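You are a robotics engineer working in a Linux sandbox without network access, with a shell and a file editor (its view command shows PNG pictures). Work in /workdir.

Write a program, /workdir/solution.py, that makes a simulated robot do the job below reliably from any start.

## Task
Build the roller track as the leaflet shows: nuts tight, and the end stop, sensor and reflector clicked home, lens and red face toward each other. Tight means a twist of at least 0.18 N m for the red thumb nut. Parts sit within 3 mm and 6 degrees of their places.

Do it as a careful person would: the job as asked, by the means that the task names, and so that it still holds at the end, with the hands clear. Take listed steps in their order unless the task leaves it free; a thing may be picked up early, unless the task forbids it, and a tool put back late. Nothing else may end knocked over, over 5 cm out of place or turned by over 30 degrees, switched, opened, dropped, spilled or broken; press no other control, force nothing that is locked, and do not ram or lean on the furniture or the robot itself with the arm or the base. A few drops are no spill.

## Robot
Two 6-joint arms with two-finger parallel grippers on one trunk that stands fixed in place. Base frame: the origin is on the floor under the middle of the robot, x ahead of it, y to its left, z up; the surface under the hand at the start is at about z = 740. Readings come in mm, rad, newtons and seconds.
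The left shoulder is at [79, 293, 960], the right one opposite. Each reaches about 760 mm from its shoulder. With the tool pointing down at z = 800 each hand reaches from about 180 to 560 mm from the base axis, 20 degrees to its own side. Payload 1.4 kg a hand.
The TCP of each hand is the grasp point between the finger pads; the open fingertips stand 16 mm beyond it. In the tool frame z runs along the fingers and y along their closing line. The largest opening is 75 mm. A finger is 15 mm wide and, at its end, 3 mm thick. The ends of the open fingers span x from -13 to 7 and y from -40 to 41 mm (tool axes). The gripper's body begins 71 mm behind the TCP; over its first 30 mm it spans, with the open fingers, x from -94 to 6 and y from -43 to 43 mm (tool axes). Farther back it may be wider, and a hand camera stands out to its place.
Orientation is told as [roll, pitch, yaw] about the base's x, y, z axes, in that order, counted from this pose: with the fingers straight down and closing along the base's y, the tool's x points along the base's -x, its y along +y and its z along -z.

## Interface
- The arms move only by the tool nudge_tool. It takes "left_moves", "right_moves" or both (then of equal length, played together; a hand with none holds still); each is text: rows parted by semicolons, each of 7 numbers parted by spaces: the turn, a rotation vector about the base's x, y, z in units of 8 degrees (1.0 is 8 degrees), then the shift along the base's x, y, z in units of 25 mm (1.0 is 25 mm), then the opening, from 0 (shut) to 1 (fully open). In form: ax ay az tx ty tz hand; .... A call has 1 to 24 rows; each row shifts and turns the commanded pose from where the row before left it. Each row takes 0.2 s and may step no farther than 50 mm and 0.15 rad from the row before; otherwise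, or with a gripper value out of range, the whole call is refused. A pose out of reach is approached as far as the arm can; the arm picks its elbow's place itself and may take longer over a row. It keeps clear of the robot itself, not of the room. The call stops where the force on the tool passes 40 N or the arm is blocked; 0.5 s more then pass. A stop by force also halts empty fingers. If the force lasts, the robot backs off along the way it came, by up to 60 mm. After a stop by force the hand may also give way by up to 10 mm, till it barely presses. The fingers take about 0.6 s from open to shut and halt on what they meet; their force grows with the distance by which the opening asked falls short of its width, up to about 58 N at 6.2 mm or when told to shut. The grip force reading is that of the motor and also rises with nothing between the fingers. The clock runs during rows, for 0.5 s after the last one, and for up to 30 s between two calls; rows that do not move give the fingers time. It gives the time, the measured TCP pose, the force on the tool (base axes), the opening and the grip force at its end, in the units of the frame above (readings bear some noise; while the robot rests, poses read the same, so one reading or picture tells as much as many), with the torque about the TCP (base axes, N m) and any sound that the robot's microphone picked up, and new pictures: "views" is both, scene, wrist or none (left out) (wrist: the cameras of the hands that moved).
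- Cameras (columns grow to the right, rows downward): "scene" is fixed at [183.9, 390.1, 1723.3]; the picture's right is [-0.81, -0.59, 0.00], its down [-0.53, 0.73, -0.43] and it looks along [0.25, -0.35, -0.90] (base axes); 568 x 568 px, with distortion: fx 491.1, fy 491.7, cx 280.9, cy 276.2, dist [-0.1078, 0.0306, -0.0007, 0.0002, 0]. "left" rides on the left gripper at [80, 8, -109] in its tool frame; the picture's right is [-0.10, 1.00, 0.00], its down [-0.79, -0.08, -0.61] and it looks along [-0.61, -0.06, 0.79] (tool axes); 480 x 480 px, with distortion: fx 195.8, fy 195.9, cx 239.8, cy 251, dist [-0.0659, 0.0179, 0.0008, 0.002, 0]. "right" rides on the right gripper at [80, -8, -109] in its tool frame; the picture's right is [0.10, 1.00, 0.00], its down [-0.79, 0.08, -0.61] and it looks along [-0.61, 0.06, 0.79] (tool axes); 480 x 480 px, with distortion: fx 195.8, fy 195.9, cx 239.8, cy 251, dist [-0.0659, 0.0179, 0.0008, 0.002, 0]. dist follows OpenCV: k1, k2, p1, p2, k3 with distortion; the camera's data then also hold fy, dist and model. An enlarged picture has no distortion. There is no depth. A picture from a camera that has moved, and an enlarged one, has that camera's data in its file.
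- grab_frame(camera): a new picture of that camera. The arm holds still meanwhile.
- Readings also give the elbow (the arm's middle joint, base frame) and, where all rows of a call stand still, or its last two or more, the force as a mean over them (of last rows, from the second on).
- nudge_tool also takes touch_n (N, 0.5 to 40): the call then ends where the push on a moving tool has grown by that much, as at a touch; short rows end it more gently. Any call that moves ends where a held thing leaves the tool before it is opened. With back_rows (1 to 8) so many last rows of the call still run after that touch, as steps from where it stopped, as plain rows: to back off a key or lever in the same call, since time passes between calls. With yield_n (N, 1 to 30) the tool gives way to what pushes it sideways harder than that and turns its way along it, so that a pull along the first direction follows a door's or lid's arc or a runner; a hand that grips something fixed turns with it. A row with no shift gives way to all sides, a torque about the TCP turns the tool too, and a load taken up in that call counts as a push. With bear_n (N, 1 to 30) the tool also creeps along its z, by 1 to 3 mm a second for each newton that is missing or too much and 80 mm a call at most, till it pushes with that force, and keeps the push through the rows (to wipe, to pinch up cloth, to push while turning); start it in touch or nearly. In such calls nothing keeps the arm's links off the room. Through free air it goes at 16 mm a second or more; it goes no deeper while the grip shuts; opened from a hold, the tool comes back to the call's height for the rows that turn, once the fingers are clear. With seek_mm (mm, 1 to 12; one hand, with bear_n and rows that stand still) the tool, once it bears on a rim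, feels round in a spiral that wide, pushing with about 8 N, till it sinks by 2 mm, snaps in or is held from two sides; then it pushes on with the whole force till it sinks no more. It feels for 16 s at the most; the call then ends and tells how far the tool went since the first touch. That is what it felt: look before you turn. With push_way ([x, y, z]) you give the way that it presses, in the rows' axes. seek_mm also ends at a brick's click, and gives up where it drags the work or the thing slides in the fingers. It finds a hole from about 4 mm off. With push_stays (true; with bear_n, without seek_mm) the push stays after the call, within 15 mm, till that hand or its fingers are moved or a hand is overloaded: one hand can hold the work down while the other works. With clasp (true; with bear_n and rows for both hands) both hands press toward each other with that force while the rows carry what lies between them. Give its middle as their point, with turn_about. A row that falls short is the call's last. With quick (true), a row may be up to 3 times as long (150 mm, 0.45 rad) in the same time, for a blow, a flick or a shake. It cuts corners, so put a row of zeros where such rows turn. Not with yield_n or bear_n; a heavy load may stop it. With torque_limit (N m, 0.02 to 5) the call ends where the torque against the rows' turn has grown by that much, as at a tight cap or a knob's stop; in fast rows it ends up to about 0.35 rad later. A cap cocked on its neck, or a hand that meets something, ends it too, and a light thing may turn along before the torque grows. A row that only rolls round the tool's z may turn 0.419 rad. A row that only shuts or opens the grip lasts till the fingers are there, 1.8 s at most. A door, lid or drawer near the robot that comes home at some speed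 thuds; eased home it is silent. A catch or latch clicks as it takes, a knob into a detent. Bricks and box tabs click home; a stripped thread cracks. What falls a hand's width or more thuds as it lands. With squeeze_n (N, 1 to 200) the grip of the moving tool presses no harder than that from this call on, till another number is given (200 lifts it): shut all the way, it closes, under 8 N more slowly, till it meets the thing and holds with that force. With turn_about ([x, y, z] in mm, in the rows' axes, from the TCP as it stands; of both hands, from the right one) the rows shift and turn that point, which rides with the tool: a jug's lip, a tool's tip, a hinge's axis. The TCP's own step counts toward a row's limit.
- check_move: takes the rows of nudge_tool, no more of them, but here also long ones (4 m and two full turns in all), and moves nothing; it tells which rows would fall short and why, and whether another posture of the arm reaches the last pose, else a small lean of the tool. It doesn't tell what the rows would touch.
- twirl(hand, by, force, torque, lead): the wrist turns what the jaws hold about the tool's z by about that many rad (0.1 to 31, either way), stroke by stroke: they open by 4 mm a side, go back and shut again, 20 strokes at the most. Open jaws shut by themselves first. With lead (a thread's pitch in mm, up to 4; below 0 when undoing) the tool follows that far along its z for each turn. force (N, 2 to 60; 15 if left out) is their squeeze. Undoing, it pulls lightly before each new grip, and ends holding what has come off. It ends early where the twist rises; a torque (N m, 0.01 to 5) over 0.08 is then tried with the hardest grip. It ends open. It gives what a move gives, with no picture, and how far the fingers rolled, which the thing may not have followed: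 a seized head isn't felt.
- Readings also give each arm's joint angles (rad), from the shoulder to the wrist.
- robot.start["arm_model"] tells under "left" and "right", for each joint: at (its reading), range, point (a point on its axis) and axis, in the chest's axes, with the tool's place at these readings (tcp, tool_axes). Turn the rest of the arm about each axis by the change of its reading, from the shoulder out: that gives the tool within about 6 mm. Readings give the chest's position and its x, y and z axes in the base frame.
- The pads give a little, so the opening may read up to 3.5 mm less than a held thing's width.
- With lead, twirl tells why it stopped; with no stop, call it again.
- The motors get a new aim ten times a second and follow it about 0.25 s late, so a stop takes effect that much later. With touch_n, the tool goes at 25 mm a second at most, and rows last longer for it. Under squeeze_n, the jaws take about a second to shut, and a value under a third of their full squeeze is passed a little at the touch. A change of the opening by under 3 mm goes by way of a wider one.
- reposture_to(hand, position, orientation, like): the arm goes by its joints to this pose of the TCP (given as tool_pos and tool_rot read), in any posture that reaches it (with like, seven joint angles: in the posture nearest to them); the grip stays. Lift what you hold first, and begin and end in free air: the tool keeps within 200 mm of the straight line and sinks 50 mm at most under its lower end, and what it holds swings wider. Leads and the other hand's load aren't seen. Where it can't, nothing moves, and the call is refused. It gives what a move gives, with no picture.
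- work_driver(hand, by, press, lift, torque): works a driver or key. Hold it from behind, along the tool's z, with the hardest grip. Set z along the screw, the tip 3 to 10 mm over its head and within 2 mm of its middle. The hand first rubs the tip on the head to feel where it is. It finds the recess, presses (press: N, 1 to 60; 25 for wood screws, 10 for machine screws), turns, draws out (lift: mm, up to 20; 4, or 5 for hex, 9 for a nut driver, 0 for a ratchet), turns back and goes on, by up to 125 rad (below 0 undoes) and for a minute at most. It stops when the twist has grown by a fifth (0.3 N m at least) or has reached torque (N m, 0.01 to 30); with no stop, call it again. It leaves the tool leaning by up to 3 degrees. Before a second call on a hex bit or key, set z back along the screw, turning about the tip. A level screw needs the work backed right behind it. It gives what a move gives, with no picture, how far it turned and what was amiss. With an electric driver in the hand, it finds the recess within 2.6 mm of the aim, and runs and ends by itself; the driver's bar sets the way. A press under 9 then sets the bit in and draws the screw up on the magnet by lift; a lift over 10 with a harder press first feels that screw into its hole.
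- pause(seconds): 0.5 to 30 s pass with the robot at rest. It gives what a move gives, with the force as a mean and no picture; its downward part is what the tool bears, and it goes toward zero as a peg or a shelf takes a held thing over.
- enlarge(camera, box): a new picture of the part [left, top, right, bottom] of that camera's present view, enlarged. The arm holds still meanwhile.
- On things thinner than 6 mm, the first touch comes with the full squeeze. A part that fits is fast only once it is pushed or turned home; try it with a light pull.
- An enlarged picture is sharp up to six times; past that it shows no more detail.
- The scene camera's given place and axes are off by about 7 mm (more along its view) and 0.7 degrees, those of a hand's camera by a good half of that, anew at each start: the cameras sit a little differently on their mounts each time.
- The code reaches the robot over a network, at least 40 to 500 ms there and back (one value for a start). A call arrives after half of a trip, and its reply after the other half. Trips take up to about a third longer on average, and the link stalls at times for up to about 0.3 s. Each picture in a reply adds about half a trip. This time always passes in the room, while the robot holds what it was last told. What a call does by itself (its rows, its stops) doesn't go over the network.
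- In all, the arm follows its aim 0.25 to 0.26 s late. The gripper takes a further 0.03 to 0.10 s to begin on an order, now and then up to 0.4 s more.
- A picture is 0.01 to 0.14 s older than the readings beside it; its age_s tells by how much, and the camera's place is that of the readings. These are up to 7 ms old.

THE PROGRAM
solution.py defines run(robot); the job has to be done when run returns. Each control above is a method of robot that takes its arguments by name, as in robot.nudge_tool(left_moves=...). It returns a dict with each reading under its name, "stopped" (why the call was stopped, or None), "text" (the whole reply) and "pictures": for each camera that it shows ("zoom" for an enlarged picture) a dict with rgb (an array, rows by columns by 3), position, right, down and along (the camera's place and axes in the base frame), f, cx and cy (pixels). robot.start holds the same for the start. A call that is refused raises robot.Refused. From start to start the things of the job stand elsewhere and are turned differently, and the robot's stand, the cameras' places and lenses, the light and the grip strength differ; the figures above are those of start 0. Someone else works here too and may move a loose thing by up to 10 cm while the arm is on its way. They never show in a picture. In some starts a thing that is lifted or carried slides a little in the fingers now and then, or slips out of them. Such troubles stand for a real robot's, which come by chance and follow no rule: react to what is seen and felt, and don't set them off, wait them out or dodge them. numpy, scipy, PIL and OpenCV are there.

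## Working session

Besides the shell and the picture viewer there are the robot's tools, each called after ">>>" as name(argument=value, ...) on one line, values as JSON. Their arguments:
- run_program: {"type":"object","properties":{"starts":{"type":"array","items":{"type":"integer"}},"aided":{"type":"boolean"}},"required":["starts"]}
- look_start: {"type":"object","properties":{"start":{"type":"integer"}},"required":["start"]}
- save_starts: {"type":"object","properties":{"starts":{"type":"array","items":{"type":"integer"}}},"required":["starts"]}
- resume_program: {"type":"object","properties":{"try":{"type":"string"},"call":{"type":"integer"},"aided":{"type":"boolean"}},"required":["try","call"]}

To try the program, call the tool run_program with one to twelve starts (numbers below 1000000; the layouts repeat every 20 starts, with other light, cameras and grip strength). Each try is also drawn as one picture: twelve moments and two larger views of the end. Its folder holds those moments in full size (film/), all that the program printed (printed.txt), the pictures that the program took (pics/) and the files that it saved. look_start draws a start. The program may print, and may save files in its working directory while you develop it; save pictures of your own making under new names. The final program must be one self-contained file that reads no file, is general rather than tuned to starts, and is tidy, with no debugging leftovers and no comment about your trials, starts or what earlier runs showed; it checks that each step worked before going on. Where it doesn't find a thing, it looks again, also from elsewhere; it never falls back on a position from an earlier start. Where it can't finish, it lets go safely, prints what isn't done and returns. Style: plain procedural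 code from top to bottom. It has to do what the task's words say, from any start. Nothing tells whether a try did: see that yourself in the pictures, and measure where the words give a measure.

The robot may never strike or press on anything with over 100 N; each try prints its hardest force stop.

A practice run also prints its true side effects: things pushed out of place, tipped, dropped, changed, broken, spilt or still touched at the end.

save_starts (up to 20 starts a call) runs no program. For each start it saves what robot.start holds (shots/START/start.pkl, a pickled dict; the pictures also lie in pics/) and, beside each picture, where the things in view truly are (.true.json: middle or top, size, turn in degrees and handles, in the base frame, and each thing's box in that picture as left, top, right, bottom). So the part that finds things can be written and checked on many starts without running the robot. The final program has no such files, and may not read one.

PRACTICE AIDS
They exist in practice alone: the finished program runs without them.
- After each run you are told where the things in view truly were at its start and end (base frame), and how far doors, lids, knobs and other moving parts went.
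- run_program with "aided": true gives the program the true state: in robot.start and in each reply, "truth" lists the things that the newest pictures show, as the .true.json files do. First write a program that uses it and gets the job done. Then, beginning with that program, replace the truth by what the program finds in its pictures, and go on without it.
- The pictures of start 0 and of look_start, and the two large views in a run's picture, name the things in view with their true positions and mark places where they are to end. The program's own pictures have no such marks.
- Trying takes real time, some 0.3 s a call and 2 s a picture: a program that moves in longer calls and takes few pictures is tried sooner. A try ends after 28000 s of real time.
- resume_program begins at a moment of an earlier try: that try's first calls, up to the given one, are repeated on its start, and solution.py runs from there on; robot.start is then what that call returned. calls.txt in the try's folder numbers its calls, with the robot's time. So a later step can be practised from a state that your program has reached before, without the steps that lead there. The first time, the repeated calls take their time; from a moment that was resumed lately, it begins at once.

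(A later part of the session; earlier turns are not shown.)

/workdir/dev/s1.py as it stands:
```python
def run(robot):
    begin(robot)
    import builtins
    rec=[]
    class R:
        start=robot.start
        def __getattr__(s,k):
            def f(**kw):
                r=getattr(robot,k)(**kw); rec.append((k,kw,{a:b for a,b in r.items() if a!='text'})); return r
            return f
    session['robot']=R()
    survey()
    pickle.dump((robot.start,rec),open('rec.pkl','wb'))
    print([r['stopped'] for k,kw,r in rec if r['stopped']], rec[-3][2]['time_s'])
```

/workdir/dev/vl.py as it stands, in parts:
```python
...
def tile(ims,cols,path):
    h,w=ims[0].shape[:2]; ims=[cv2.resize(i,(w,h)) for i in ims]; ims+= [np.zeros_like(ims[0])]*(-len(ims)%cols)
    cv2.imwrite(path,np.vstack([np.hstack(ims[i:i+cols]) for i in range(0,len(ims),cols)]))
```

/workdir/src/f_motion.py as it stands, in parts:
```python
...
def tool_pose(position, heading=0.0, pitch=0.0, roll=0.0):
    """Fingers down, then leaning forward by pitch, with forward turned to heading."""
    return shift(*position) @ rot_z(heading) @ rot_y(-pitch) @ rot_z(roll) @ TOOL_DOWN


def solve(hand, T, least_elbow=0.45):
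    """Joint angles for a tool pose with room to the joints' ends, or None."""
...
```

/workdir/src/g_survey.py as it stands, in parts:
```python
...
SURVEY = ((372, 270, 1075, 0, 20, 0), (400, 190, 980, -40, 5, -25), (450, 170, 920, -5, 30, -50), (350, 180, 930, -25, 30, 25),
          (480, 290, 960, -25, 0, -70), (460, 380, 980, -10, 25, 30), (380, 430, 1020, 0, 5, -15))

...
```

View /workdir/start0/pics/000_scene.png

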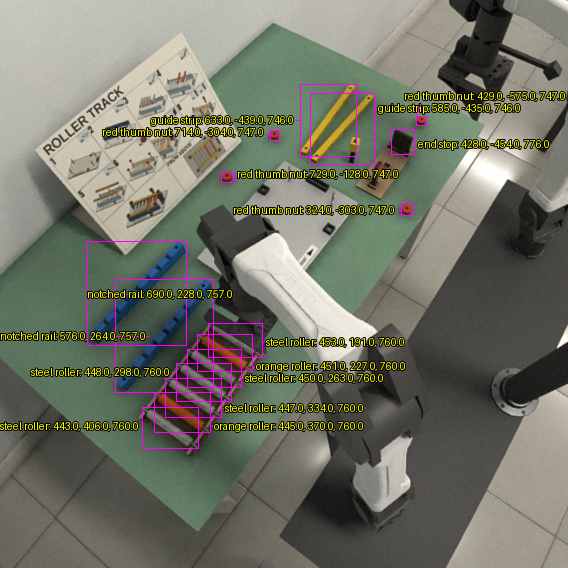

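```bash
cd /workdir && cat > dev/t20.py <<'EOF'
exec(open('/workdir/dev/vl.py').read())
for p in SURVEY+((380,430,1000,0,15,-15),(380,440,980,5,15,-15),(400,450,990,0,20,-15)):
    x,y,z,heading,pitch,roll=p
    print(p,solve('left',tool_pose((x,y,z),heading,pitch,roll)))
EOF
python3 dev/t20.py; ls shots/0 shots/0/pics; python3 -c "
import json
d=json.load(open('/workdir/shots/0/pics/000_scene.true.json'))
print(json.dumps(d)[:3000])"
```

```text
(372, 270, 1075, 0, 20, 0) [0.1  0.07 1.37 1.36 1.61 0.09]
(400, 190, 980, -40, 5, -25) [ 0.38  0.38  1.37  1.32  1.54 -0.75]
(450, 170, 920, -5, 30, -50) [ 0.45  0.26  1.84  0.55  1.75 -0.56]
(350, 180, 930, -25, 30, 25) [ 0.31 -0.13  2.2   0.56  1.51  0.33]
(480, 290, 960, -25, 0, -70) [ 0.13  0.6   1.13  1.42  1.57 -1.53]
(460, 380, 980, -10, 25, 30) [-0.28  0.32  1.47  0.95  1.38  0.1 ]
(380, 430, 1020, 0, 5, -15) None
(380, 430, 1000, 0, 15, -15) [-0.36  0.19  1.52  1.18  1.48 -0.61]
(380, 440, 980, 5, 15, -15) [-0.38  0.2   1.59  1.1   1.5  -0.55]
(400, 450, 990, 0, 20, -15) [-0.41  0.21  1.54  1.06  1.44 -0.65]
shots/0:
pics
start.pkl

shots/0/pics:
000_left.json
000_left.png
000_left.true.json
000_right.json
000_right.png
000_right.true.json
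000_scene.json
000_scene.png
000_scene.true.json
{"time_s": 0.0, "things": [{"name": "notched rail", "centre": [576.0, 264.0, 757.0], "size": [280.0, 16.0, 34.0], "yaw": 90.0, "tilt": 0, "foot_top_z": [740.0, 774.0], "box": [115, 279, 213, 392]}, {"name": "guide strip", "centre": [585.0, -435.0, 746.0], "size": [280.0, 16.0, 12.0], "yaw": -91.0, "tilt": 0, "foot_top_z": [740.0, 752.0], "box": [310, 93, 374, 164]}, {"name": "notched rail", "centre": [690.0, 228.0, 757.0], "size": [280.0, 16.0, 34.0], "yaw": -92.0, "tilt": 0, "foot_top_z": [740.0, 774.0], "box": [87, 241, 186, 345]}, {"name": "guide strip", "centre": [633.0, -439.0, 746.0], "size": [280.0, 16.0, 12.0], "yaw": -85.0, "tilt": 0, "foot_top_z": [740.0, 752.0], "box": [300, 84, 356, 156]}, {"name": "steel roller", "centre": [447.0, 334.0, 760.0], "size": [18.0, 18.0, 134.0], "yaw": -87.0, "tilt": 90, "foot_top_z": [750.0, 771.0], "box": [165, 378, 221, 417]}, {"name": "steel roller", "centre": [443.0, 406.0, 760.0], "size": [18.0, 18.0, 134.0], "yaw": -87.0, "tilt": 90, "foot_top_z": [750.0, 771.0], "box": [142, 407, 198, 448]}, {"name": "steel roller", "centre": [453.0, 191.0, 760.0], "size": [18.0, 18.0, 134.0], "yaw": -87.0, "tilt": 90, "foot_top_z": [750.0, 771.0], "box": [208, 323, 262, 357]}, {"name": "steel roller", "centre": [448.0, 298.0, 760.0], "size": [18.0, 18.0, 134.0], "yaw": -87.0, "tilt": 90, "foot_top_z": [750.0, 771.0], "box": [176, 363, 231, 401]}, {"name": "orange roller", "centre": [451.0, 227.0, 760.0], "size": [18.0, 18.0, 134.0], "yaw": -87.0, "tilt": 90, "foot_top_z": [750.0, 771.0], "box": [197, 334, 252, 371]}, {"name": "steel roller", "centre": [450.0, 263.0, 760.0], "size": [18.0, 18.0, 134.0], "yaw": -87.0, "tilt": 90, "foot_top_z": [750.0, 771.0], "box": [187, 349, 241, 387]}, {"name":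 "orange roller", "centre": [445.0, 370.0, 760.0], "size": [18.0, 18.0, 134.0], "yaw": -87.0, "tilt": 90, "foot_top_z": [750.0, 771.0], "box": [154, 392, 210, 432]}, {"name": "red thumb nut", "centre": [714.0, -304.0, 747.0], "size": [26.0, 26.0, 15.0], "yaw": -17.0, "tilt": 0, "foot_top_z": [740.0, 755.0], "box": [270, 130, 279, 140]}, {"name": "red thumb nut", "centre": [729.0, -128.0, 747.0], "size": [26.0, 26.0, 15.0], "yaw": 149.0, "tilt": 0, "foot_top_z": [740.0, 755.0], "box": [221, 172, 233, 182]}, {"name": "red thumb nut", "centre": [324.0, -303.0, 747.0], "size": [26.0, 26.0, 15.0], "yaw": 20.0, "tilt": 0, "foot_top_z": [740.0, 755.0], "box": [401, 203, 412, 215]}, {"name": "red thumb nut", "centre": [429.0, -575.0, 747.0], "size": [26.0, 26.0, 15.0], "yaw": -2.0, "tilt": 0, "foot_top_z": [740.0, 755.0], "box": [416, 116, 426, 125]}, {"name": "end stop", "centre": [428.0, -454.0, 776.0], "size": [8.0, 50.0, 60.0], "yaw": -89.0, "tilt": 0, "foot_top_z": [746.0, 806.0], "box": [391, 129, 414, 154]}]}
```

```bash
cd /workdir && sed -i 's/(380, 430, 1020, 0, 5, -15))/(380, 440, 990, 5, 15, -15))/' src/g_survey.py && cat src/[a-z]_*.py dev/s1.py > solution.py && python3 -c "import solution"
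```

```text
(no output)
```

>>> run_program(starts=[0,1])

```text
start 0: the program ran to its end; ended at 33 s after 21 calls; force stops 0; side effects: none; picture: runs/010_start0/film.png
truly, at the start (base frame, mm): notched rail middle [576.0, 264.0, 757.0], turned 90.0 degrees; guide strip middle [585.0, -435.0, 746.0], turned -91.0 degrees; notched rail middle [690.0, 228.0, 757.0], turned -92.0 degrees; guide strip middle [633.0, -439.0, 746.0], turned -85.0 degrees; steel roller middle [447.0, 334.0, 760.0], turned -87.0 degrees; steel roller middle [443.0, 406.0, 760.0], turned -87.0 degrees; steel roller middle [453.0, 191.0, 760.0], turned -87.0 degrees; steel roller middle [448.0, 298.0, 760.0], turned -87.0 degrees; orange roller middle [451.0, 227.0, 760.0], turned -87.0 degrees; steel roller middle [450.0, 263.0, 760.0], turned -87.0 degrees; orange roller middle [445.0, 370.0, 760.0], turned -87.0 degrees; red thumb nut middle [714.0, -304.0, 747.0], turned -17.0 degrees; red thumb nut middle [729.0, -128.0, 747.0], turned 149.0 degrees; red thumb nut middle [324.0, -303.0, 747.0], turned 20.0 degrees; red thumb nut middle [429.0, -575.0, 747.0], turned -2.0 degrees; end stop middle [428.0, -454.0, 776.0], turned -89.0 degrees
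truly, at the end (base frame, mm): notched rail middle [576.0, 264.0, 757.0], turned 90.0 degrees; guide strip middle [585.0, -435.0, 746.0], turned -91.0 degrees; notched rail middle [690.0, 228.0, 757.0], turned -92.0 degrees; guide strip middle [633.0, -439.0, 746.0], turned -85.0 degrees; steel roller middle [447.0, 334.0, 760.0], turned -87.0 degrees; steel roller middle [443.0, 406.0, 760.0], turned -87.0 degrees; steel roller middle [453.0, 191.0, 760.0], turned -87.0 degrees; steel roller middle [448.0, 298.0, 760.0], turned -87.0 degrees; orange roller middle [451.0, 227.0, 760.0], turned -87.0 degrees; steel roller middle [450.0, 263.0, 760.0], turned -87.0 degrees; orange roller middle [445.0, 370.0, 760.0], turned -87.0 degrees; red thumb nut middle [714.0, -304.0, 747.0], turned -17.0 degrees; red thumb nut middle [729.0, -128.0, 747.0], turned 149.0 degrees; red thumb nut middle [324.0, -303.0, 747.0], turned 20.0 degrees; red thumb nut middle [429.0, -575.0, 747.0], turned -2.0 degrees; end stop middle [428.0, -454.0, 776.0], turned -89.0 degrees
[] 31.7

start 1: the program ran to its end; ended at 32 s after 21 calls; force stops 0; side effects: none; picture: runs/010_start1/film.png
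truly, at the start (base frame, mm): notched rail middle [699.0, 367.0, 757.0], turned 83.0 degrees; guide strip middle [745.0, -322.0, 746.0], turned -96.0 degrees; notched rail middle [575.0, 439.0, 757.0], turned -64.0 degrees; guide strip middle [584.0, -351.0, 746.0], turned 94.0 degrees; steel roller middle [390.0, 458.0, 760.0], turned -89.0 degrees; steel roller middle [388.0, 530.0, 760.0], turned -89.0 degrees; steel roller middle [393.0, 315.0, 760.0], turned -89.0 degrees; steel roller middle [390.0, 422.0, 760.0], turned -89.0 degrees; orange roller middle [392.0, 350.0, 760.0], turned -89.0 degrees; steel roller middle [391.0, 387.0, 760.0], turned -89.0 degrees; orange roller middle [389.0, 494.0, 760.0], turned -89.0 degrees; red thumb nut middle [368.0, -212.0, 747.0], turned -75.0 degrees; red thumb nut middle [345.0, -321.0, 747.0], turned -101.0 degrees; red thumb nut middle [380.0, 31.0, 747.0], turned -146.0 degrees; red thumb nut middle [641.0, -171.0, 747.0], turned -104.0 degrees; end stop middle [470.0, -338.0, 776.0], turned -105.0 degrees
truly, at the end (base frame, mm): notched rail middle [699.0, 367.0, 757.0], turned 83.0 degrees; guide strip middle [745.0, -322.0, 746.0], turned -96.0 degrees; notched rail middle [575.0, 439.0, 757.0], turned -64.0 degrees; guide strip middle [584.0, -351.0, 746.0], turned 94.0 degrees; steel roller middle [390.0, 458.0, 760.0], turned -89.0 degrees; steel roller middle [388.0, 530.0, 760.0], turned -89.0 degrees; steel roller middle [393.0, 315.0, 760.0], turned -89.0 degrees; steel roller middle [390.0, 422.0, 760.0], turned -89.0 degrees; orange roller middle [392.0, 350.0, 760.0], turned -89.0 degrees; steel roller middle [391.0, 387.0, 760.0], turned -89.0 degrees; orange roller middle [389.0, 494.0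, 760.0], turned -89.0 degrees; red thumb nut middle [368.0, -212.0, 747.0], turned -75.0 degrees; red thumb nut middle [345.0, -321.0, 747.0], turned -101.0 degrees; red thumb nut middle [380.0, 31.0, 747.0], turned -146.0 degrees; red thumb nut middle [641.0, -171.0, 747.0], turned -104.0 degrees; end stop middle [470.0, -338.0, 776.0], turned -105.0 degrees
[] 31.0
```

```bash
cd /workdir && ls runs/010_start0 && cat > dev/t21.py <<'EOF'
exec(open('/workdir/dev/vl.py').read())
start,rec=pickle.load(open(sys.argv[1]+'/rec.pkl','rb'))
ims=[r['pictures'][kw['camera']]['rgb'][...,::-1] for k,kw,r in rec if k=='grab_frame']
tile([cv2.resize(i,(360,360)) for i in ims[0::2]+ims[1::2]],5,'/workdir/tmp/a.png')
for k,kw,r in rec:
    if k=='nudge_tool': print(r['time_s'],len(kw['left_moves'].split(';')),r['left_tool_pos'],r['right_tool_pos'])
EOF
python3 dev/t21.py runs/010_start0
```

```text
calls.txt
film
film.png
pics
printed.txt
rec.pkl
solution.py
2.7 10 [370.6, 271.5, 1075.6] [372.7, -268.4, 1075.9]
7.4 14 [401.4, 186.6, 980.8] [400.1, -187.7, 979.0]
11.3 10 [448.3, 170.5, 918.8] [447.8, -171.1, 918.9]
15.8 13 [350.6, 181.5, 929.5] [348.0, -181.3, 930.4]
21.6 19 [479.5, 291.8, 958.5] [482.1, -292.3, 959.6]
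28.0 22 [460.5, 380.9, 979.5] [460.6, -380.7, 978.7]
31.7 9 [378.2, 441.0, 988.8] [377.6, -440.6, 990.7]
```

View /workdir/tmp/a.png

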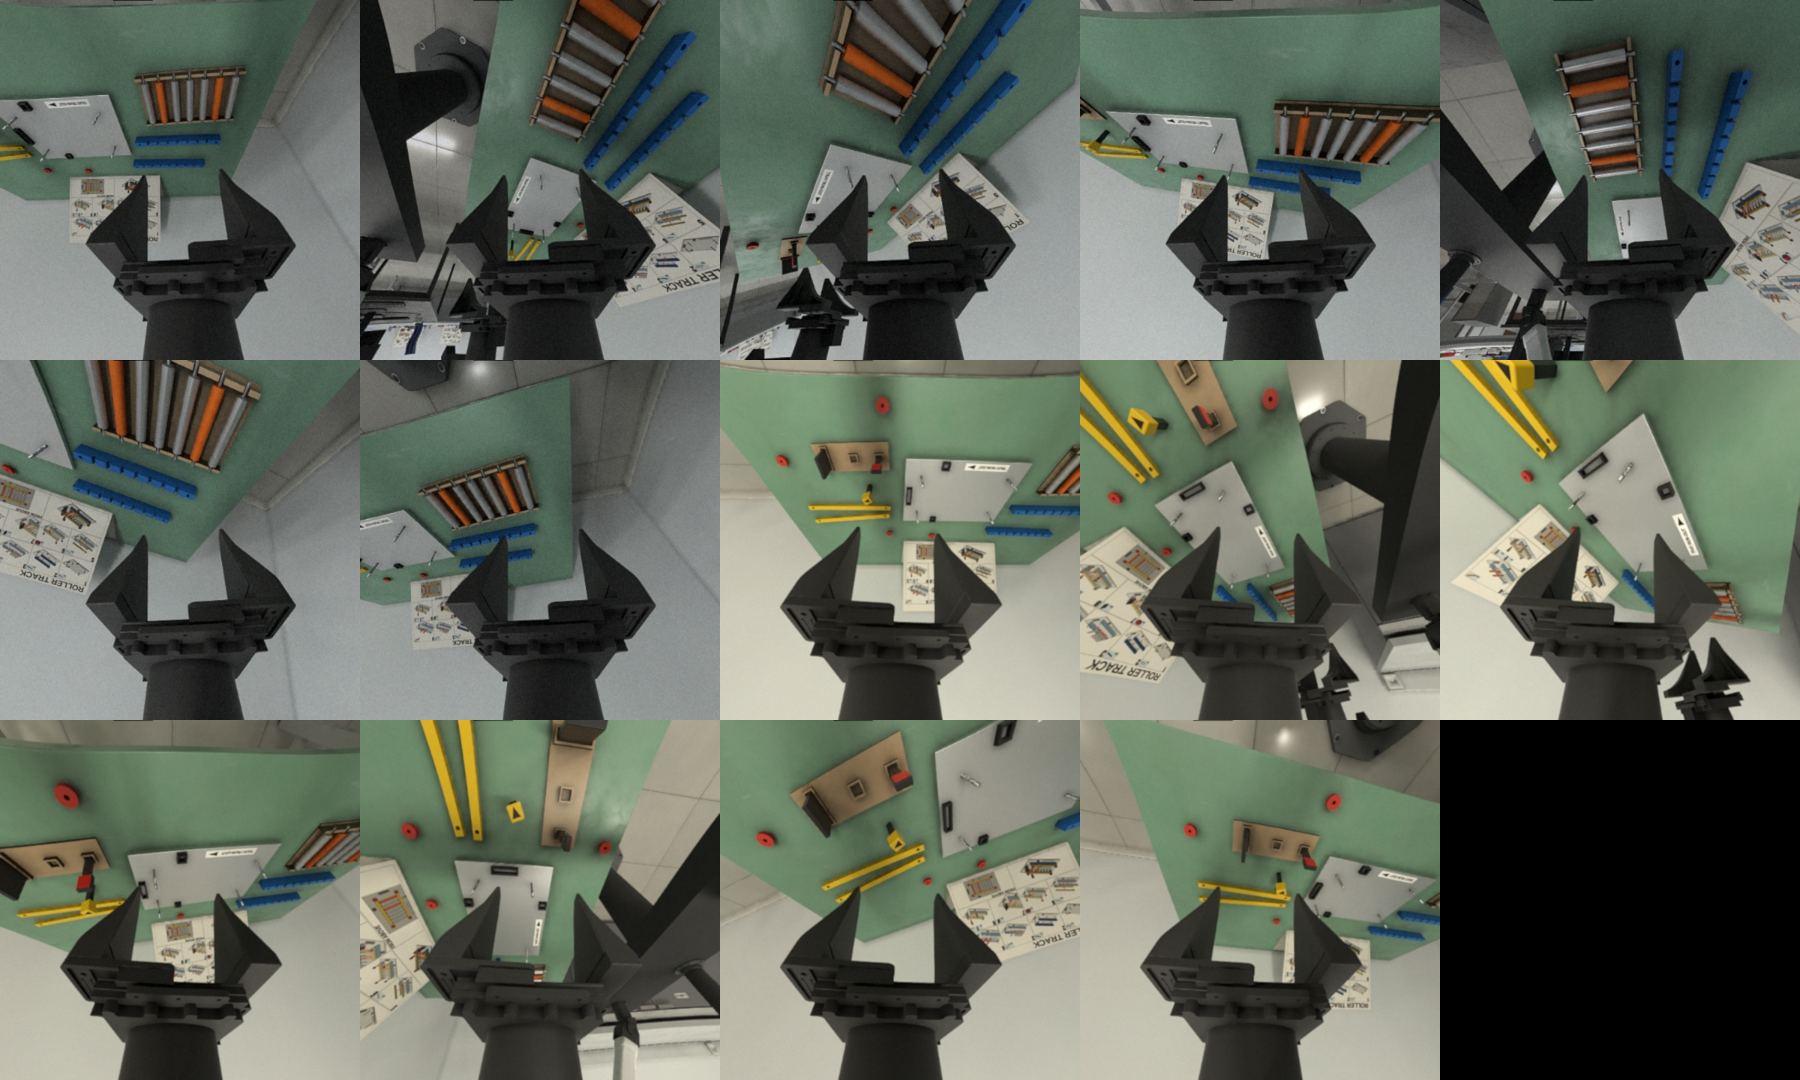

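>>> run_program(starts=[2,3,4,5,6,7,8,9,10])

```text
start 2: the program ran to its end; ended at 27 s after 21 calls; force stops 0; side effects: none; picture: runs/011_start2/film.png
truly, at the start (base frame, mm): notched rail middle [575.0, 289.0, 757.0], turned -88.0 degrees; guide strip middle [562.0, -432.0, 746.0], turned 89.0 degrees; notched rail middle [643.0, 306.0, 757.0], turned -87.0 degrees; guide strip middle [742.0, -462.0, 746.0], turned 64.0 degrees; steel roller middle [446.0, 310.0, 760.0], turned -98.0 degrees; steel roller middle [457.0, 381.0, 760.0], turned -98.0 degrees; steel roller middle [425.0, 169.0, 760.0], turned -98.0 degrees; steel roller middle [441.0, 275.0, 760.0], turned -98.0 degrees; orange roller middle [430.0, 203.0, 760.0], turned -98.0 degrees; steel roller middle [436.0, 240.0, 760.0], turned -98.0 degrees; orange roller middle [451.0, 346.0, 760.0], turned -98.0 degrees; red thumb nut middle [372.0, -554.0, 747.0], turned 15.0 degrees; red thumb nut middle [639.0, -332.0, 747.0], turned -146.0 degrees; red thumb nut middle [634.0, -509.0, 747.0], turned 100.0 degrees; red thumb nut middle [427.0, -522.0, 747.0], turned 79.0 degrees; end stop middle [429.0, -455.0, 776.0], turned -83.0 degrees
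truly, at the end (base frame, mm): notched rail middle [575.0, 289.0, 757.0], turned -88.0 degrees; guide strip middle [562.0, -432.0, 746.0], turned 89.0 degrees; notched rail middle [643.0, 306.0, 757.0], turned -87.0 degrees; guide strip middle [742.0, -462.0, 746.0], turned 64.0 degrees; steel roller middle [446.0, 310.0, 760.0], turned -98.0 degrees; steel roller middle [457.0, 381.0, 760.0], turned -98.0 degrees; steel roller middle [425.0, 169.0, 760.0], turned -98.0 degrees; steel roller middle [441.0, 275.0, 760.0], turned -98.0 degrees; orange roller middle [430.0, 203.0, 760.0], turned -98.0 degrees; steel roller middle [436.0, 240.0, 760.0], turned -98.0 degrees; orange roller middle [451.0, 346.0, 760.0], turned -98.0 degrees; red thumb nut middle [372.0, -554.0, 747.0], turned 15.0 degrees; red thumb nut middle [639.0, -332.0, 747.0], turned -146.0 degrees; red thumb nut middle [634.0, -509.0, 747.0], turned 100.0 degrees; red thumb nut middle [427.0, -522.0, 747.0], turned 79.0 degrees; end stop middle [429.0, -455.0, 776.0], turned -83.0 degrees
[] 26.6

start 3: the program ran to its end; ended at 30 s after 21 calls; force stops 0; side effects: none; picture: runs/011_start3/film.png
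truly, at the start (base frame, mm): notched rail middle [620.0, 411.0, 757.0], turned -80.0 degrees; guide strip middle [614.0, -284.0, 746.0], turned -85.0 degrees; notched rail middle [732.0, 413.0, 757.0], turned -91.0 degrees; guide strip middle [689.0, -302.0, 746.0], turned -84.0 degrees; steel roller middle [470.0, 443.0, 760.0], turned -101.0 degrees; steel roller middle [483.0, 514.0, 760.0], turned -101.0 degrees; steel roller middle [444.0, 302.0, 760.0], turned -101.0 degrees; steel roller middle [463.0, 408.0, 760.0], turned -101.0 degrees; orange roller middle [450.0, 337.0, 760.0], turned -101.0 degrees; steel roller middle [457.0, 373.0, 760.0], turned -101.0 degrees; orange roller middle [477.0, 478.0, 760.0], turned -101.0 degrees; red thumb nut middle [405.0, -258.0, 747.0], turned 15.0 degrees; red thumb nut middle [417.0, -99.0, 747.0], turned -89.0 degrees; red thumb nut middle [549.0, -430.0, 747.0], turned 40.0 degrees; red thumb nut middle [543.0, -221.0, 747.0], turned -170.0 degrees; end stop middle [475.0, -305.0, 776.0], turned -90.0 degrees
truly, at the end (base frame, mm): notched rail middle [620.0, 411.0, 757.0], turned -80.0 degrees; guide strip middle [614.0, -284.0, 746.0], turned -85.0 degrees; notched rail middle [732.0, 413.0, 757.0], turned -91.0 degrees; guide strip middle [689.0, -302.0, 746.0], turned -84.0 degrees; steel roller middle [470.0, 443.0, 760.0], turned -101.0 degrees; steel roller middle [483.0, 514.0, 760.0], turned -101.0 degrees; steel roller middle [444.0, 302.0, 760.0], turned -101.0 degrees; steel roller middle [463.0, 408.0, 760.0], turned -101.0 degrees; orange roller middle [450.0, 337.0, 760.0], turned -101.0 degrees; steel roller middle [457.0, 373.0, 760.0], turned -101.0 degrees; orange roller middle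 [477.0, 478.0, 760.0], turned -101.0 degrees; red thumb nut middle [405.0, -258.0, 747.0], turned 15.0 degrees; red thumb nut middle [417.0, -99.0, 747.0], turned -89.0 degrees; red thumb nut middle [549.0, -430.0, 747.0], turned 40.0 degrees; red thumb nut middle [543.0, -221.0, 747.0], turned -170.0 degrees; end stop middle [475.0, -305.0, 776.0], turned -90.0 degrees
[] 29.3

start 4: the program ran to its end; ended at 28 s after 21 calls; force stops 0; side effects: none; picture: runs/011_start4/film.png
truly, at the start (base frame, mm): notched rail middle [692.0, 376.0, 757.0], turned -90.0 degrees; guide strip middle [622.0, -450.0, 746.0], turned 105.0 degrees; notched rail middle [638.0, 305.0, 757.0], turned -86.0 degrees; guide strip middle [791.0, -413.0, 746.0], turned -71.0 degrees; steel roller middle [496.0, 371.0, 760.0], turned -123.0 degrees; steel roller middle [536.0, 431.0, 760.0], turned -123.0 degrees; steel roller middle [418.0, 251.0, 760.0], turned -123.0 degrees; steel roller middle [477.0, 341.0, 760.0], turned -123.0 degrees; orange roller middle [437.0, 281.0, 760.0], turned -123.0 degrees; steel roller middle [457.0, 311.0, 760.0], turned -123.0 degrees; orange roller middle [516.0, 401.0, 760.0], turned -123.0 degrees; red thumb nut middle [368.0, -36.0, 747.0], turned 176.0 degrees; red thumb nut middle [540.0, -249.0, 747.0], turned 156.0 degrees; red thumb nut middle [543.0, -442.0, 747.0], turned -19.0 degrees; red thumb nut middle [337.0, -395.0, 747.0], turned 95.0 degrees; end stop middle [422.0, -391.0, 776.0], turned -91.0 degrees
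truly, at the end (base frame, mm): notched rail middle [692.0, 376.0, 757.0], turned -90.0 degrees; guide strip middle [622.0, -450.0, 746.0], turned 105.0 degrees; notched rail middle [638.0, 305.0, 757.0], turned -86.0 degrees; guide strip middle [791.0, -413.0, 746.0], turned -71.0 degrees; steel roller middle [496.0, 371.0, 760.0], turned -123.0 degrees; steel roller middle [536.0, 431.0, 760.0], turned -123.0 degrees; steel roller middle [418.0, 251.0, 760.0], turned -123.0 degrees; steel roller middle [477.0, 341.0, 760.0], turned -123.0 degrees; orange roller middle [437.0, 281.0, 760.0], turned -123.0 degrees; steel roller middle [457.0, 311.0, 760.0], turned -123.0 degrees; orange roller middle [516.0, 401.0, 760.0], turned -123.0 degrees; red thumb nut middle [368.0, -36.0, 747.0], turned 176.0 degrees; red thumb nut middle [540.0, -249.0, 747.0], turned 156.0 degrees; red thumb nut middle [543.0, -442.0, 747.0], turned -19.0 degrees; red thumb nut middle [337.0, -395.0, 747.0], turned 95.0 degrees; end stop middle [422.0, -391.0, 776.0], turned -91.0 degrees
[] 27.8

start 5: the program ran to its end; ended at 26 s after 21 calls; force stops 0; side effects: none; picture: runs/011_start5/film.png
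truly, at the start (base frame, mm): notched rail middle [566.0, 374.0, 757.0], turned -92.0 degrees; guide strip middle [590.0, -422.0, 746.0], turned 93.0 degrees; notched rail middle [642.0, 456.0, 757.0], turned 74.0 degrees; guide strip middle [754.0, -376.0, 746.0], turned 141.0 degrees; steel roller middle [437.0, 427.0, 760.0], turned -104.0 degrees; steel roller middle [455.0, 496.0, 760.0], turned -104.0 degrees; steel roller middle [402.0, 288.0, 760.0], turned -104.0 degrees; steel roller middle [428.0, 392.0, 760.0], turned -104.0 degrees; orange roller middle [411.0, 322.0, 760.0], turned -104.0 degrees; steel roller middle [420.0, 358.0, 760.0], turned -104.0 degrees; orange roller middle [446.0, 462.0, 760.0], turned -104.0 degrees; red thumb nut middle [519.0, -349.0, 747.0], turned 129.0 degrees; red thumb nut middle [562.0, -224.0, 747.0], turned -162.0 degrees; red thumb nut middle [349.0, -242.0, 747.0], turned -8.0 degrees; red thumb nut middle [500.0, -428.0, 747.0], turned -98.0 degrees; end stop middle [417.0, -326.0, 776.0], turned -91.0 degrees
truly, at the end (base frame, mm): notched rail middle [566.0, 374.0, 757.0], turned -92.0 degrees; guide strip middle [590.0, -422.0, 746.0], turned 93.0 degrees; notched rail middle [642.0, 456.0, 757.0], turned 74.0 degrees; guide strip middle [754.0, -376.0, 746.0], turned 141.0 degrees; steel roller middle [437.0, 427.0, 760.0], turned -104.0 degrees; steel roller middle [455.0, 496.0, 760.0], turned -104.0 degrees; steel roller middle [402.0, 288.0, 760.0], turned -104.0 degrees; steel roller middle [428.0, 392.0, 760.0], turned -104.0 degrees; orange roller middle [411.0, 322.0, 760.0], turned -104.0 degrees; steel roller middle [420.0, 358.0, 760.0], turned -104.0 degrees; orange roller middle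 [446.0, 462.0, 760.0], turned -104.0 degrees; red thumb nut middle [519.0, -349.0, 747.0], turned 129.0 degrees; red thumb nut middle [562.0, -224.0, 747.0], turned -162.0 degrees; red thumb nut middle [349.0, -242.0, 747.0], turned -8.0 degrees; red thumb nut middle [500.0, -428.0, 747.0], turned -98.0 degrees; end stop middle [417.0, -326.0, 776.0], turned -91.0 degrees
[] 25.2

start 6: the program ran to its end; ended at 31 s after 21 calls; force stops 0; side effects: none; picture: runs/011_start6/film.png
truly, at the start (base frame, mm): notched rail middle [526.0, 320.0, 757.0], turned 105.0 degrees; guide strip middle [603.0, -438.0, 746.0], turned 86.0 degrees; notched rail middle [707.0, 240.0, 757.0], turned -96.0 degrees; guide strip middle [667.0, -435.0, 746.0], turned 86.0 degrees; steel roller middle [397.0, 269.0, 760.0], turned -90.0 degrees; steel roller middle [398.0, 341.0, 760.0], turned -90.0 degrees; steel roller middle [396.0, 126.0, 760.0], turned -90.0 degrees; steel roller middle [397.0, 233.0, 760.0], turned -90.0 degrees; orange roller middle [396.0, 161.0, 760.0], turned -90.0 degrees; steel roller middle [397.0, 198.0, 760.0], turned -90.0 degrees; orange roller middle [398.0, 305.0, 760.0], turned -90.0 degrees; red thumb nut middle [543.0, -311.0, 747.0], turned -142.0 degrees; red thumb nut middle [352.0, -316.0, 747.0], turned 72.0 degrees; red thumb nut middle [381.0, -227.0, 747.0], turned -8.0 degrees; red thumb nut middle [525.0, -440.0, 747.0], turned 115.0 degrees; end stop middle [427.0, -437.0, 776.0], turned -92.0 degrees
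truly, at the end (base frame, mm): notched rail middle [526.0, 320.0, 757.0], turned 105.0 degrees; guide strip middle [603.0, -438.0, 746.0], turned 86.0 degrees; notched rail middle [707.0, 240.0, 757.0], turned -96.0 degrees; guide strip middle [667.0, -435.0, 746.0], turned 86.0 degrees; steel roller middle [397.0, 269.0, 760.0], turned -90.0 degrees; steel roller middle [398.0, 341.0, 760.0], turned -90.0 degrees; steel roller middle [396.0, 126.0, 760.0], turned -90.0 degrees; steel roller middle [397.0, 233.0, 760.0], turned -90.0 degrees; orange roller middle [396.0, 161.0, 760.0], turned -90.0 degrees; steel roller middle [397.0, 198.0, 760.0], turned -90.0 degrees; orange roller middle [398.0, 305.0, 760.0], turned -90.0 degrees; red thumb nut middle [543.0, -311.0, 747.0], turned -142.0 degrees; red thumb nut middle [352.0, -316.0, 747.0], turned 72.0 degrees; red thumb nut middle [381.0, -227.0, 747.0], turned -8.0 degrees; red thumb nut middle [525.0, -440.0, 747.0], turned 115.0 degrees; end stop middle [427.0, -437.0, 776.0], turned -92.0 degrees
[] 29.8

start 7: the program ran to its end; ended at 26 s after 21 calls; force stops 0; side effects: none; picture: runs/011_start7/film.png
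truly, at the start (base frame, mm): notched rail middle [500.0, 407.0, 757.0], turned 8.0 degrees; guide strip middle [648.0, -468.0, 746.0], turned -93.0 degrees; notched rail middle [810.0, 236.0, 757.0], turned -92.0 degrees; guide strip middle [693.0, -475.0, 746.0], turned -91.0 degrees; steel roller middle [504.0, 231.0, 760.0], turned -88.0 degrees; steel roller middle [501.0, 303.0, 760.0], turned -88.0 degrees; steel roller middle [509.0, 88.0, 760.0], turned -88.0 degrees; steel roller middle [505.0, 195.0, 760.0], turned -88.0 degrees; orange roller middle [508.0, 123.0, 760.0], turned -88.0 degrees; steel roller middle [506.0, 160.0, 760.0], turned -88.0 degrees; orange roller middle [502.0, 267.0, 760.0], turned -88.0 degrees; red thumb nut middle [783.0, -470.0, 747.0], turned 27.0 degrees; red thumb nut middle [459.0, -390.0, 747.0], turned 68.0 degrees; red thumb nut middle [378.0, -319.0, 747.0], turned -141.0 degrees; red thumb nut middle [757.0, -418.0, 747.0], turned -14.0 degrees; end stop middle [531.0, -528.0, 776.0], turned -103.0 degrees
truly, at the end (base frame, mm): notched rail middle [500.0, 407.0, 757.0], turned 8.0 degrees; guide strip middle [648.0, -468.0, 746.0], turned -93.0 degrees; notched rail middle [810.0, 236.0, 757.0], turned -92.0 degrees; guide strip middle [693.0, -475.0, 746.0], turned -91.0 degrees; steel roller middle [504.0, 231.0, 760.0], turned -88.0 degrees; steel roller middle [501.0, 303.0, 760.0], turned -88.0 degrees; steel roller middle [509.0, 88.0, 760.0], turned -88.0 degrees; steel roller middle [505.0, 195.0, 760.0], turned -88.0 degrees; orange roller middle [508.0, 123.0, 760.0], turned -88.0 degrees; steel roller middle [506.0, 160.0, 760.0], turned -88.0 degrees; orange roller middle [502.0, 267.0,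 760.0], turned -88.0 degrees; red thumb nut middle [783.0, -470.0, 747.0], turned 27.0 degrees; red thumb nut middle [459.0, -390.0, 747.0], turned 68.0 degrees; red thumb nut middle [378.0, -319.0, 747.0], turned -141.0 degrees; red thumb nut middle [757.0, -418.0, 747.0], turned -14.0 degrees; end stop middle [531.0, -528.0, 776.0], turned -103.0 degrees
[] 25.3

start 8: the program ran to its end; ended at 26 s after 21 calls; force stops 0; side effects: none; picture: runs/011_start8/film.png
truly, at the start (base frame, mm): notched rail middle [541.0, 359.0, 757.0], turned -93.0 degrees; guide strip middle [609.0, -408.0, 746.0], turned -88.0 degrees; notched rail middle [735.0, 349.0, 757.0], turned 178.0 degrees; guide strip middle [686.0, -141.0, 746.0], turned -84.0 degrees; steel roller middle [404.0, 365.0, 760.0], turned -98.0 degrees; steel roller middle [413.0, 436.0, 760.0], turned -98.0 degrees; steel roller middle [385.0, 223.0, 760.0], turned -98.0 degrees; steel roller middle [399.0, 329.0, 760.0], turned -98.0 degrees; orange roller middle [389.0, 258.0, 760.0], turned -98.0 degrees; steel roller middle [394.0, 294.0, 760.0], turned -98.0 degrees; orange roller middle [408.0, 401.0, 760.0], turned -98.0 degrees; red thumb nut middle [511.0, -389.0, 747.0], turned -126.0 degrees; red thumb nut middle [377.0, 58.0, 747.0], turned 151.0 degrees; red thumb nut middle [368.0, -98.0, 747.0], turned 100.0 degrees; red thumb nut middle [365.0, -496.0, 747.0], turned 139.0 degrees; end stop middle [409.0, -418.0, 776.0], turned -91.0 degrees
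truly, at the end (base frame, mm): notched rail middle [541.0, 359.0, 757.0], turned -93.0 degrees; guide strip middle [609.0, -408.0, 746.0], turned -88.0 degrees; notched rail middle [735.0, 349.0, 757.0], turned 178.0 degrees; guide strip middle [686.0, -141.0, 746.0], turned -84.0 degrees; steel roller middle [404.0, 365.0, 760.0], turned -98.0 degrees; steel roller middle [413.0, 436.0, 760.0], turned -98.0 degrees; steel roller middle [385.0, 223.0, 760.0], turned -98.0 degrees; steel roller middle [399.0, 329.0, 760.0], turned -98.0 degrees; orange roller middle [389.0, 258.0, 760.0], turned -98.0 degrees; steel roller middle [394.0, 294.0, 760.0], turned -98.0 degrees; orange roller middle [408.0, 401.0, 760.0], turned -98.0 degrees; red thumb nut middle [511.0, -389.0, 747.0], turned -126.0 degrees; red thumb nut middle [377.0, 58.0, 747.0], turned 151.0 degrees; red thumb nut middle [368.0, -98.0, 747.0], turned 100.0 degrees; red thumb nut middle [365.0, -496.0, 747.0], turned 139.0 degrees; end stop middle [409.0, -418.0, 776.0], turned -91.0 degrees
[] 25.3

start 9: the program ran to its end; ended at 35 s after 21 calls; force stops 0; side effects: none; picture: runs/011_start9/film.png
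truly, at the start (base frame, mm): notched rail middle [746.0, 301.0, 757.0], turned -92.0 degrees; guide strip middle [622.0, -354.0, 746.0], turned -86.0 degrees; notched rail middle [602.0, 415.0, 757.0], turned -80.0 degrees; guide strip middle [712.0, -356.0, 746.0], turned 101.0 degrees; steel roller middle [467.0, 378.0, 760.0], turned -95.0 degrees; steel roller middle [473.0, 450.0, 760.0], turned -95.0 degrees; steel roller middle [455.0, 235.0, 760.0], turned -95.0 degrees; steel roller middle [464.0, 342.0, 760.0], turned -95.0 degrees; orange roller middle [458.0, 270.0, 760.0], turned -95.0 degrees; steel roller middle [461.0, 307.0, 760.0], turned -95.0 degrees; orange roller middle [470.0, 414.0, 760.0], turned -95.0 degrees; red thumb nut middle [412.0, -71.0, 747.0], turned 125.0 degrees; red thumb nut middle [378.0, -316.0, 747.0], turned 44.0 degrees; red thumb nut middle [449.0, -417.0, 747.0], turned 18.0 degrees; red thumb nut middle [553.0, -415.0, 747.0], turned 6.0 degrees; end stop middle [538.0, -338.0, 776.0], turned -67.0 degrees
truly, at the end (base frame, mm): notched rail middle [746.0, 301.0, 757.0], turned -92.0 degrees; guide strip middle [622.0, -354.0, 746.0], turned -86.0 degrees; notched rail middle [602.0, 415.0, 757.0], turned -80.0 degrees; guide strip middle [712.0, -356.0, 746.0], turned 101.0 degrees; steel roller middle [467.0, 378.0, 760.0], turned -95.0 degrees; steel roller middle [473.0, 450.0, 760.0], turned -95.0 degrees; steel roller middle [455.0, 235.0, 760.0], turned -95.0 degrees; steel roller middle [464.0, 342.0, 760.0], turned -95.0 degrees; orange roller middle [458.0, 270.0, 760.0], turned -95.0 degrees; steel roller middle [461.0, 307.0, 760.0], turned -95.0 degrees; orange roller middle [470.0, 414.0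, 760.0], turned -95.0 degrees; red thumb nut middle [412.0, -71.0, 747.0], turned 125.0 degrees; red thumb nut middle [378.0, -316.0, 747.0], turned 44.0 degrees; red thumb nut middle [449.0, -417.0, 747.0], turned 18.0 degrees; red thumb nut middle [553.0, -415.0, 747.0], turned 6.0 degrees; end stop middle [538.0, -338.0, 776.0], turned -67.0 degrees
[] 33.8

start 10: the program ran to its end; ended at 26 s after 21 calls; force stops 0; side effects: none; picture: runs/011_start10/film.png
truly, at the start (base frame, mm): notched rail middle [592.0, 359.0, 757.0], turned -93.0 degrees; guide strip middle [581.0, -312.0, 746.0], turned -90.0 degrees; notched rail middle [664.0, 361.0, 757.0], turned -95.0 degrees; guide strip middle [634.0, -351.0, 746.0], turned -92.0 degrees; steel roller middle [457.0, 390.0, 760.0], turned -102.0 degrees; steel roller middle [472.0, 461.0, 760.0], turned -102.0 degrees; steel roller middle [427.0, 250.0, 760.0], turned -102.0 degrees; steel roller middle [449.0, 355.0, 760.0], turned -102.0 degrees; orange roller middle [434.0, 285.0, 760.0], turned -102.0 degrees; steel roller middle [442.0, 321.0, 760.0], turned -102.0 degrees; orange roller middle [464.0, 426.0, 760.0], turned -102.0 degrees; red thumb nut middle [730.0, -208.0, 747.0], turned -151.0 degrees; red thumb nut middle [794.0, -309.0, 747.0], turned -132.0 degrees; red thumb nut middle [404.0, -429.0, 747.0], turned -107.0 degrees; red thumb nut middle [515.0, -432.0, 747.0], turned -171.0 degrees; end stop middle [514.0, -338.0, 776.0], turned -71.0 degrees
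truly, at the end (base frame, mm): notched rail middle [592.0, 359.0, 757.0], turned -93.0 degrees; guide strip middle [581.0, -312.0, 746.0], turned -90.0 degrees; notched rail middle [664.0, 361.0, 757.0], turned -95.0 degrees; guide strip middle [634.0, -351.0, 746.0], turned -92.0 degrees; steel roller middle [457.0, 390.0, 760.0], turned -102.0 degrees; steel roller middle [472.0, 461.0, 760.0], turned -102.0 degrees; steel roller middle [427.0, 250.0, 760.0], turned -102.0 degrees; steel roller middle [449.0, 355.0, 760.0], turned -102.0 degrees; orange roller middle [434.0, 285.0, 760.0], turned -102.0 degrees; steel roller middle [442.0, 321.0, 760.0], turned -102.0 degrees; orange roller middle [464.0, 426.0, 760.0], turned -102.0 degrees; red thumb nut middle [730.0, -208.0, 747.0], turned -151.0 degrees; red thumb nut middle [794.0, -309.0, 747.0], turned -132.0 degrees; red thumb nut middle [404.0, -429.0, 747.0], turned -107.0 degrees; red thumb nut middle [515.0, -432.0, 747.0], turned -171.0 degrees; end stop middle [514.0, -338.0, 776.0], turned -71.0 degrees
[] 25.4
```

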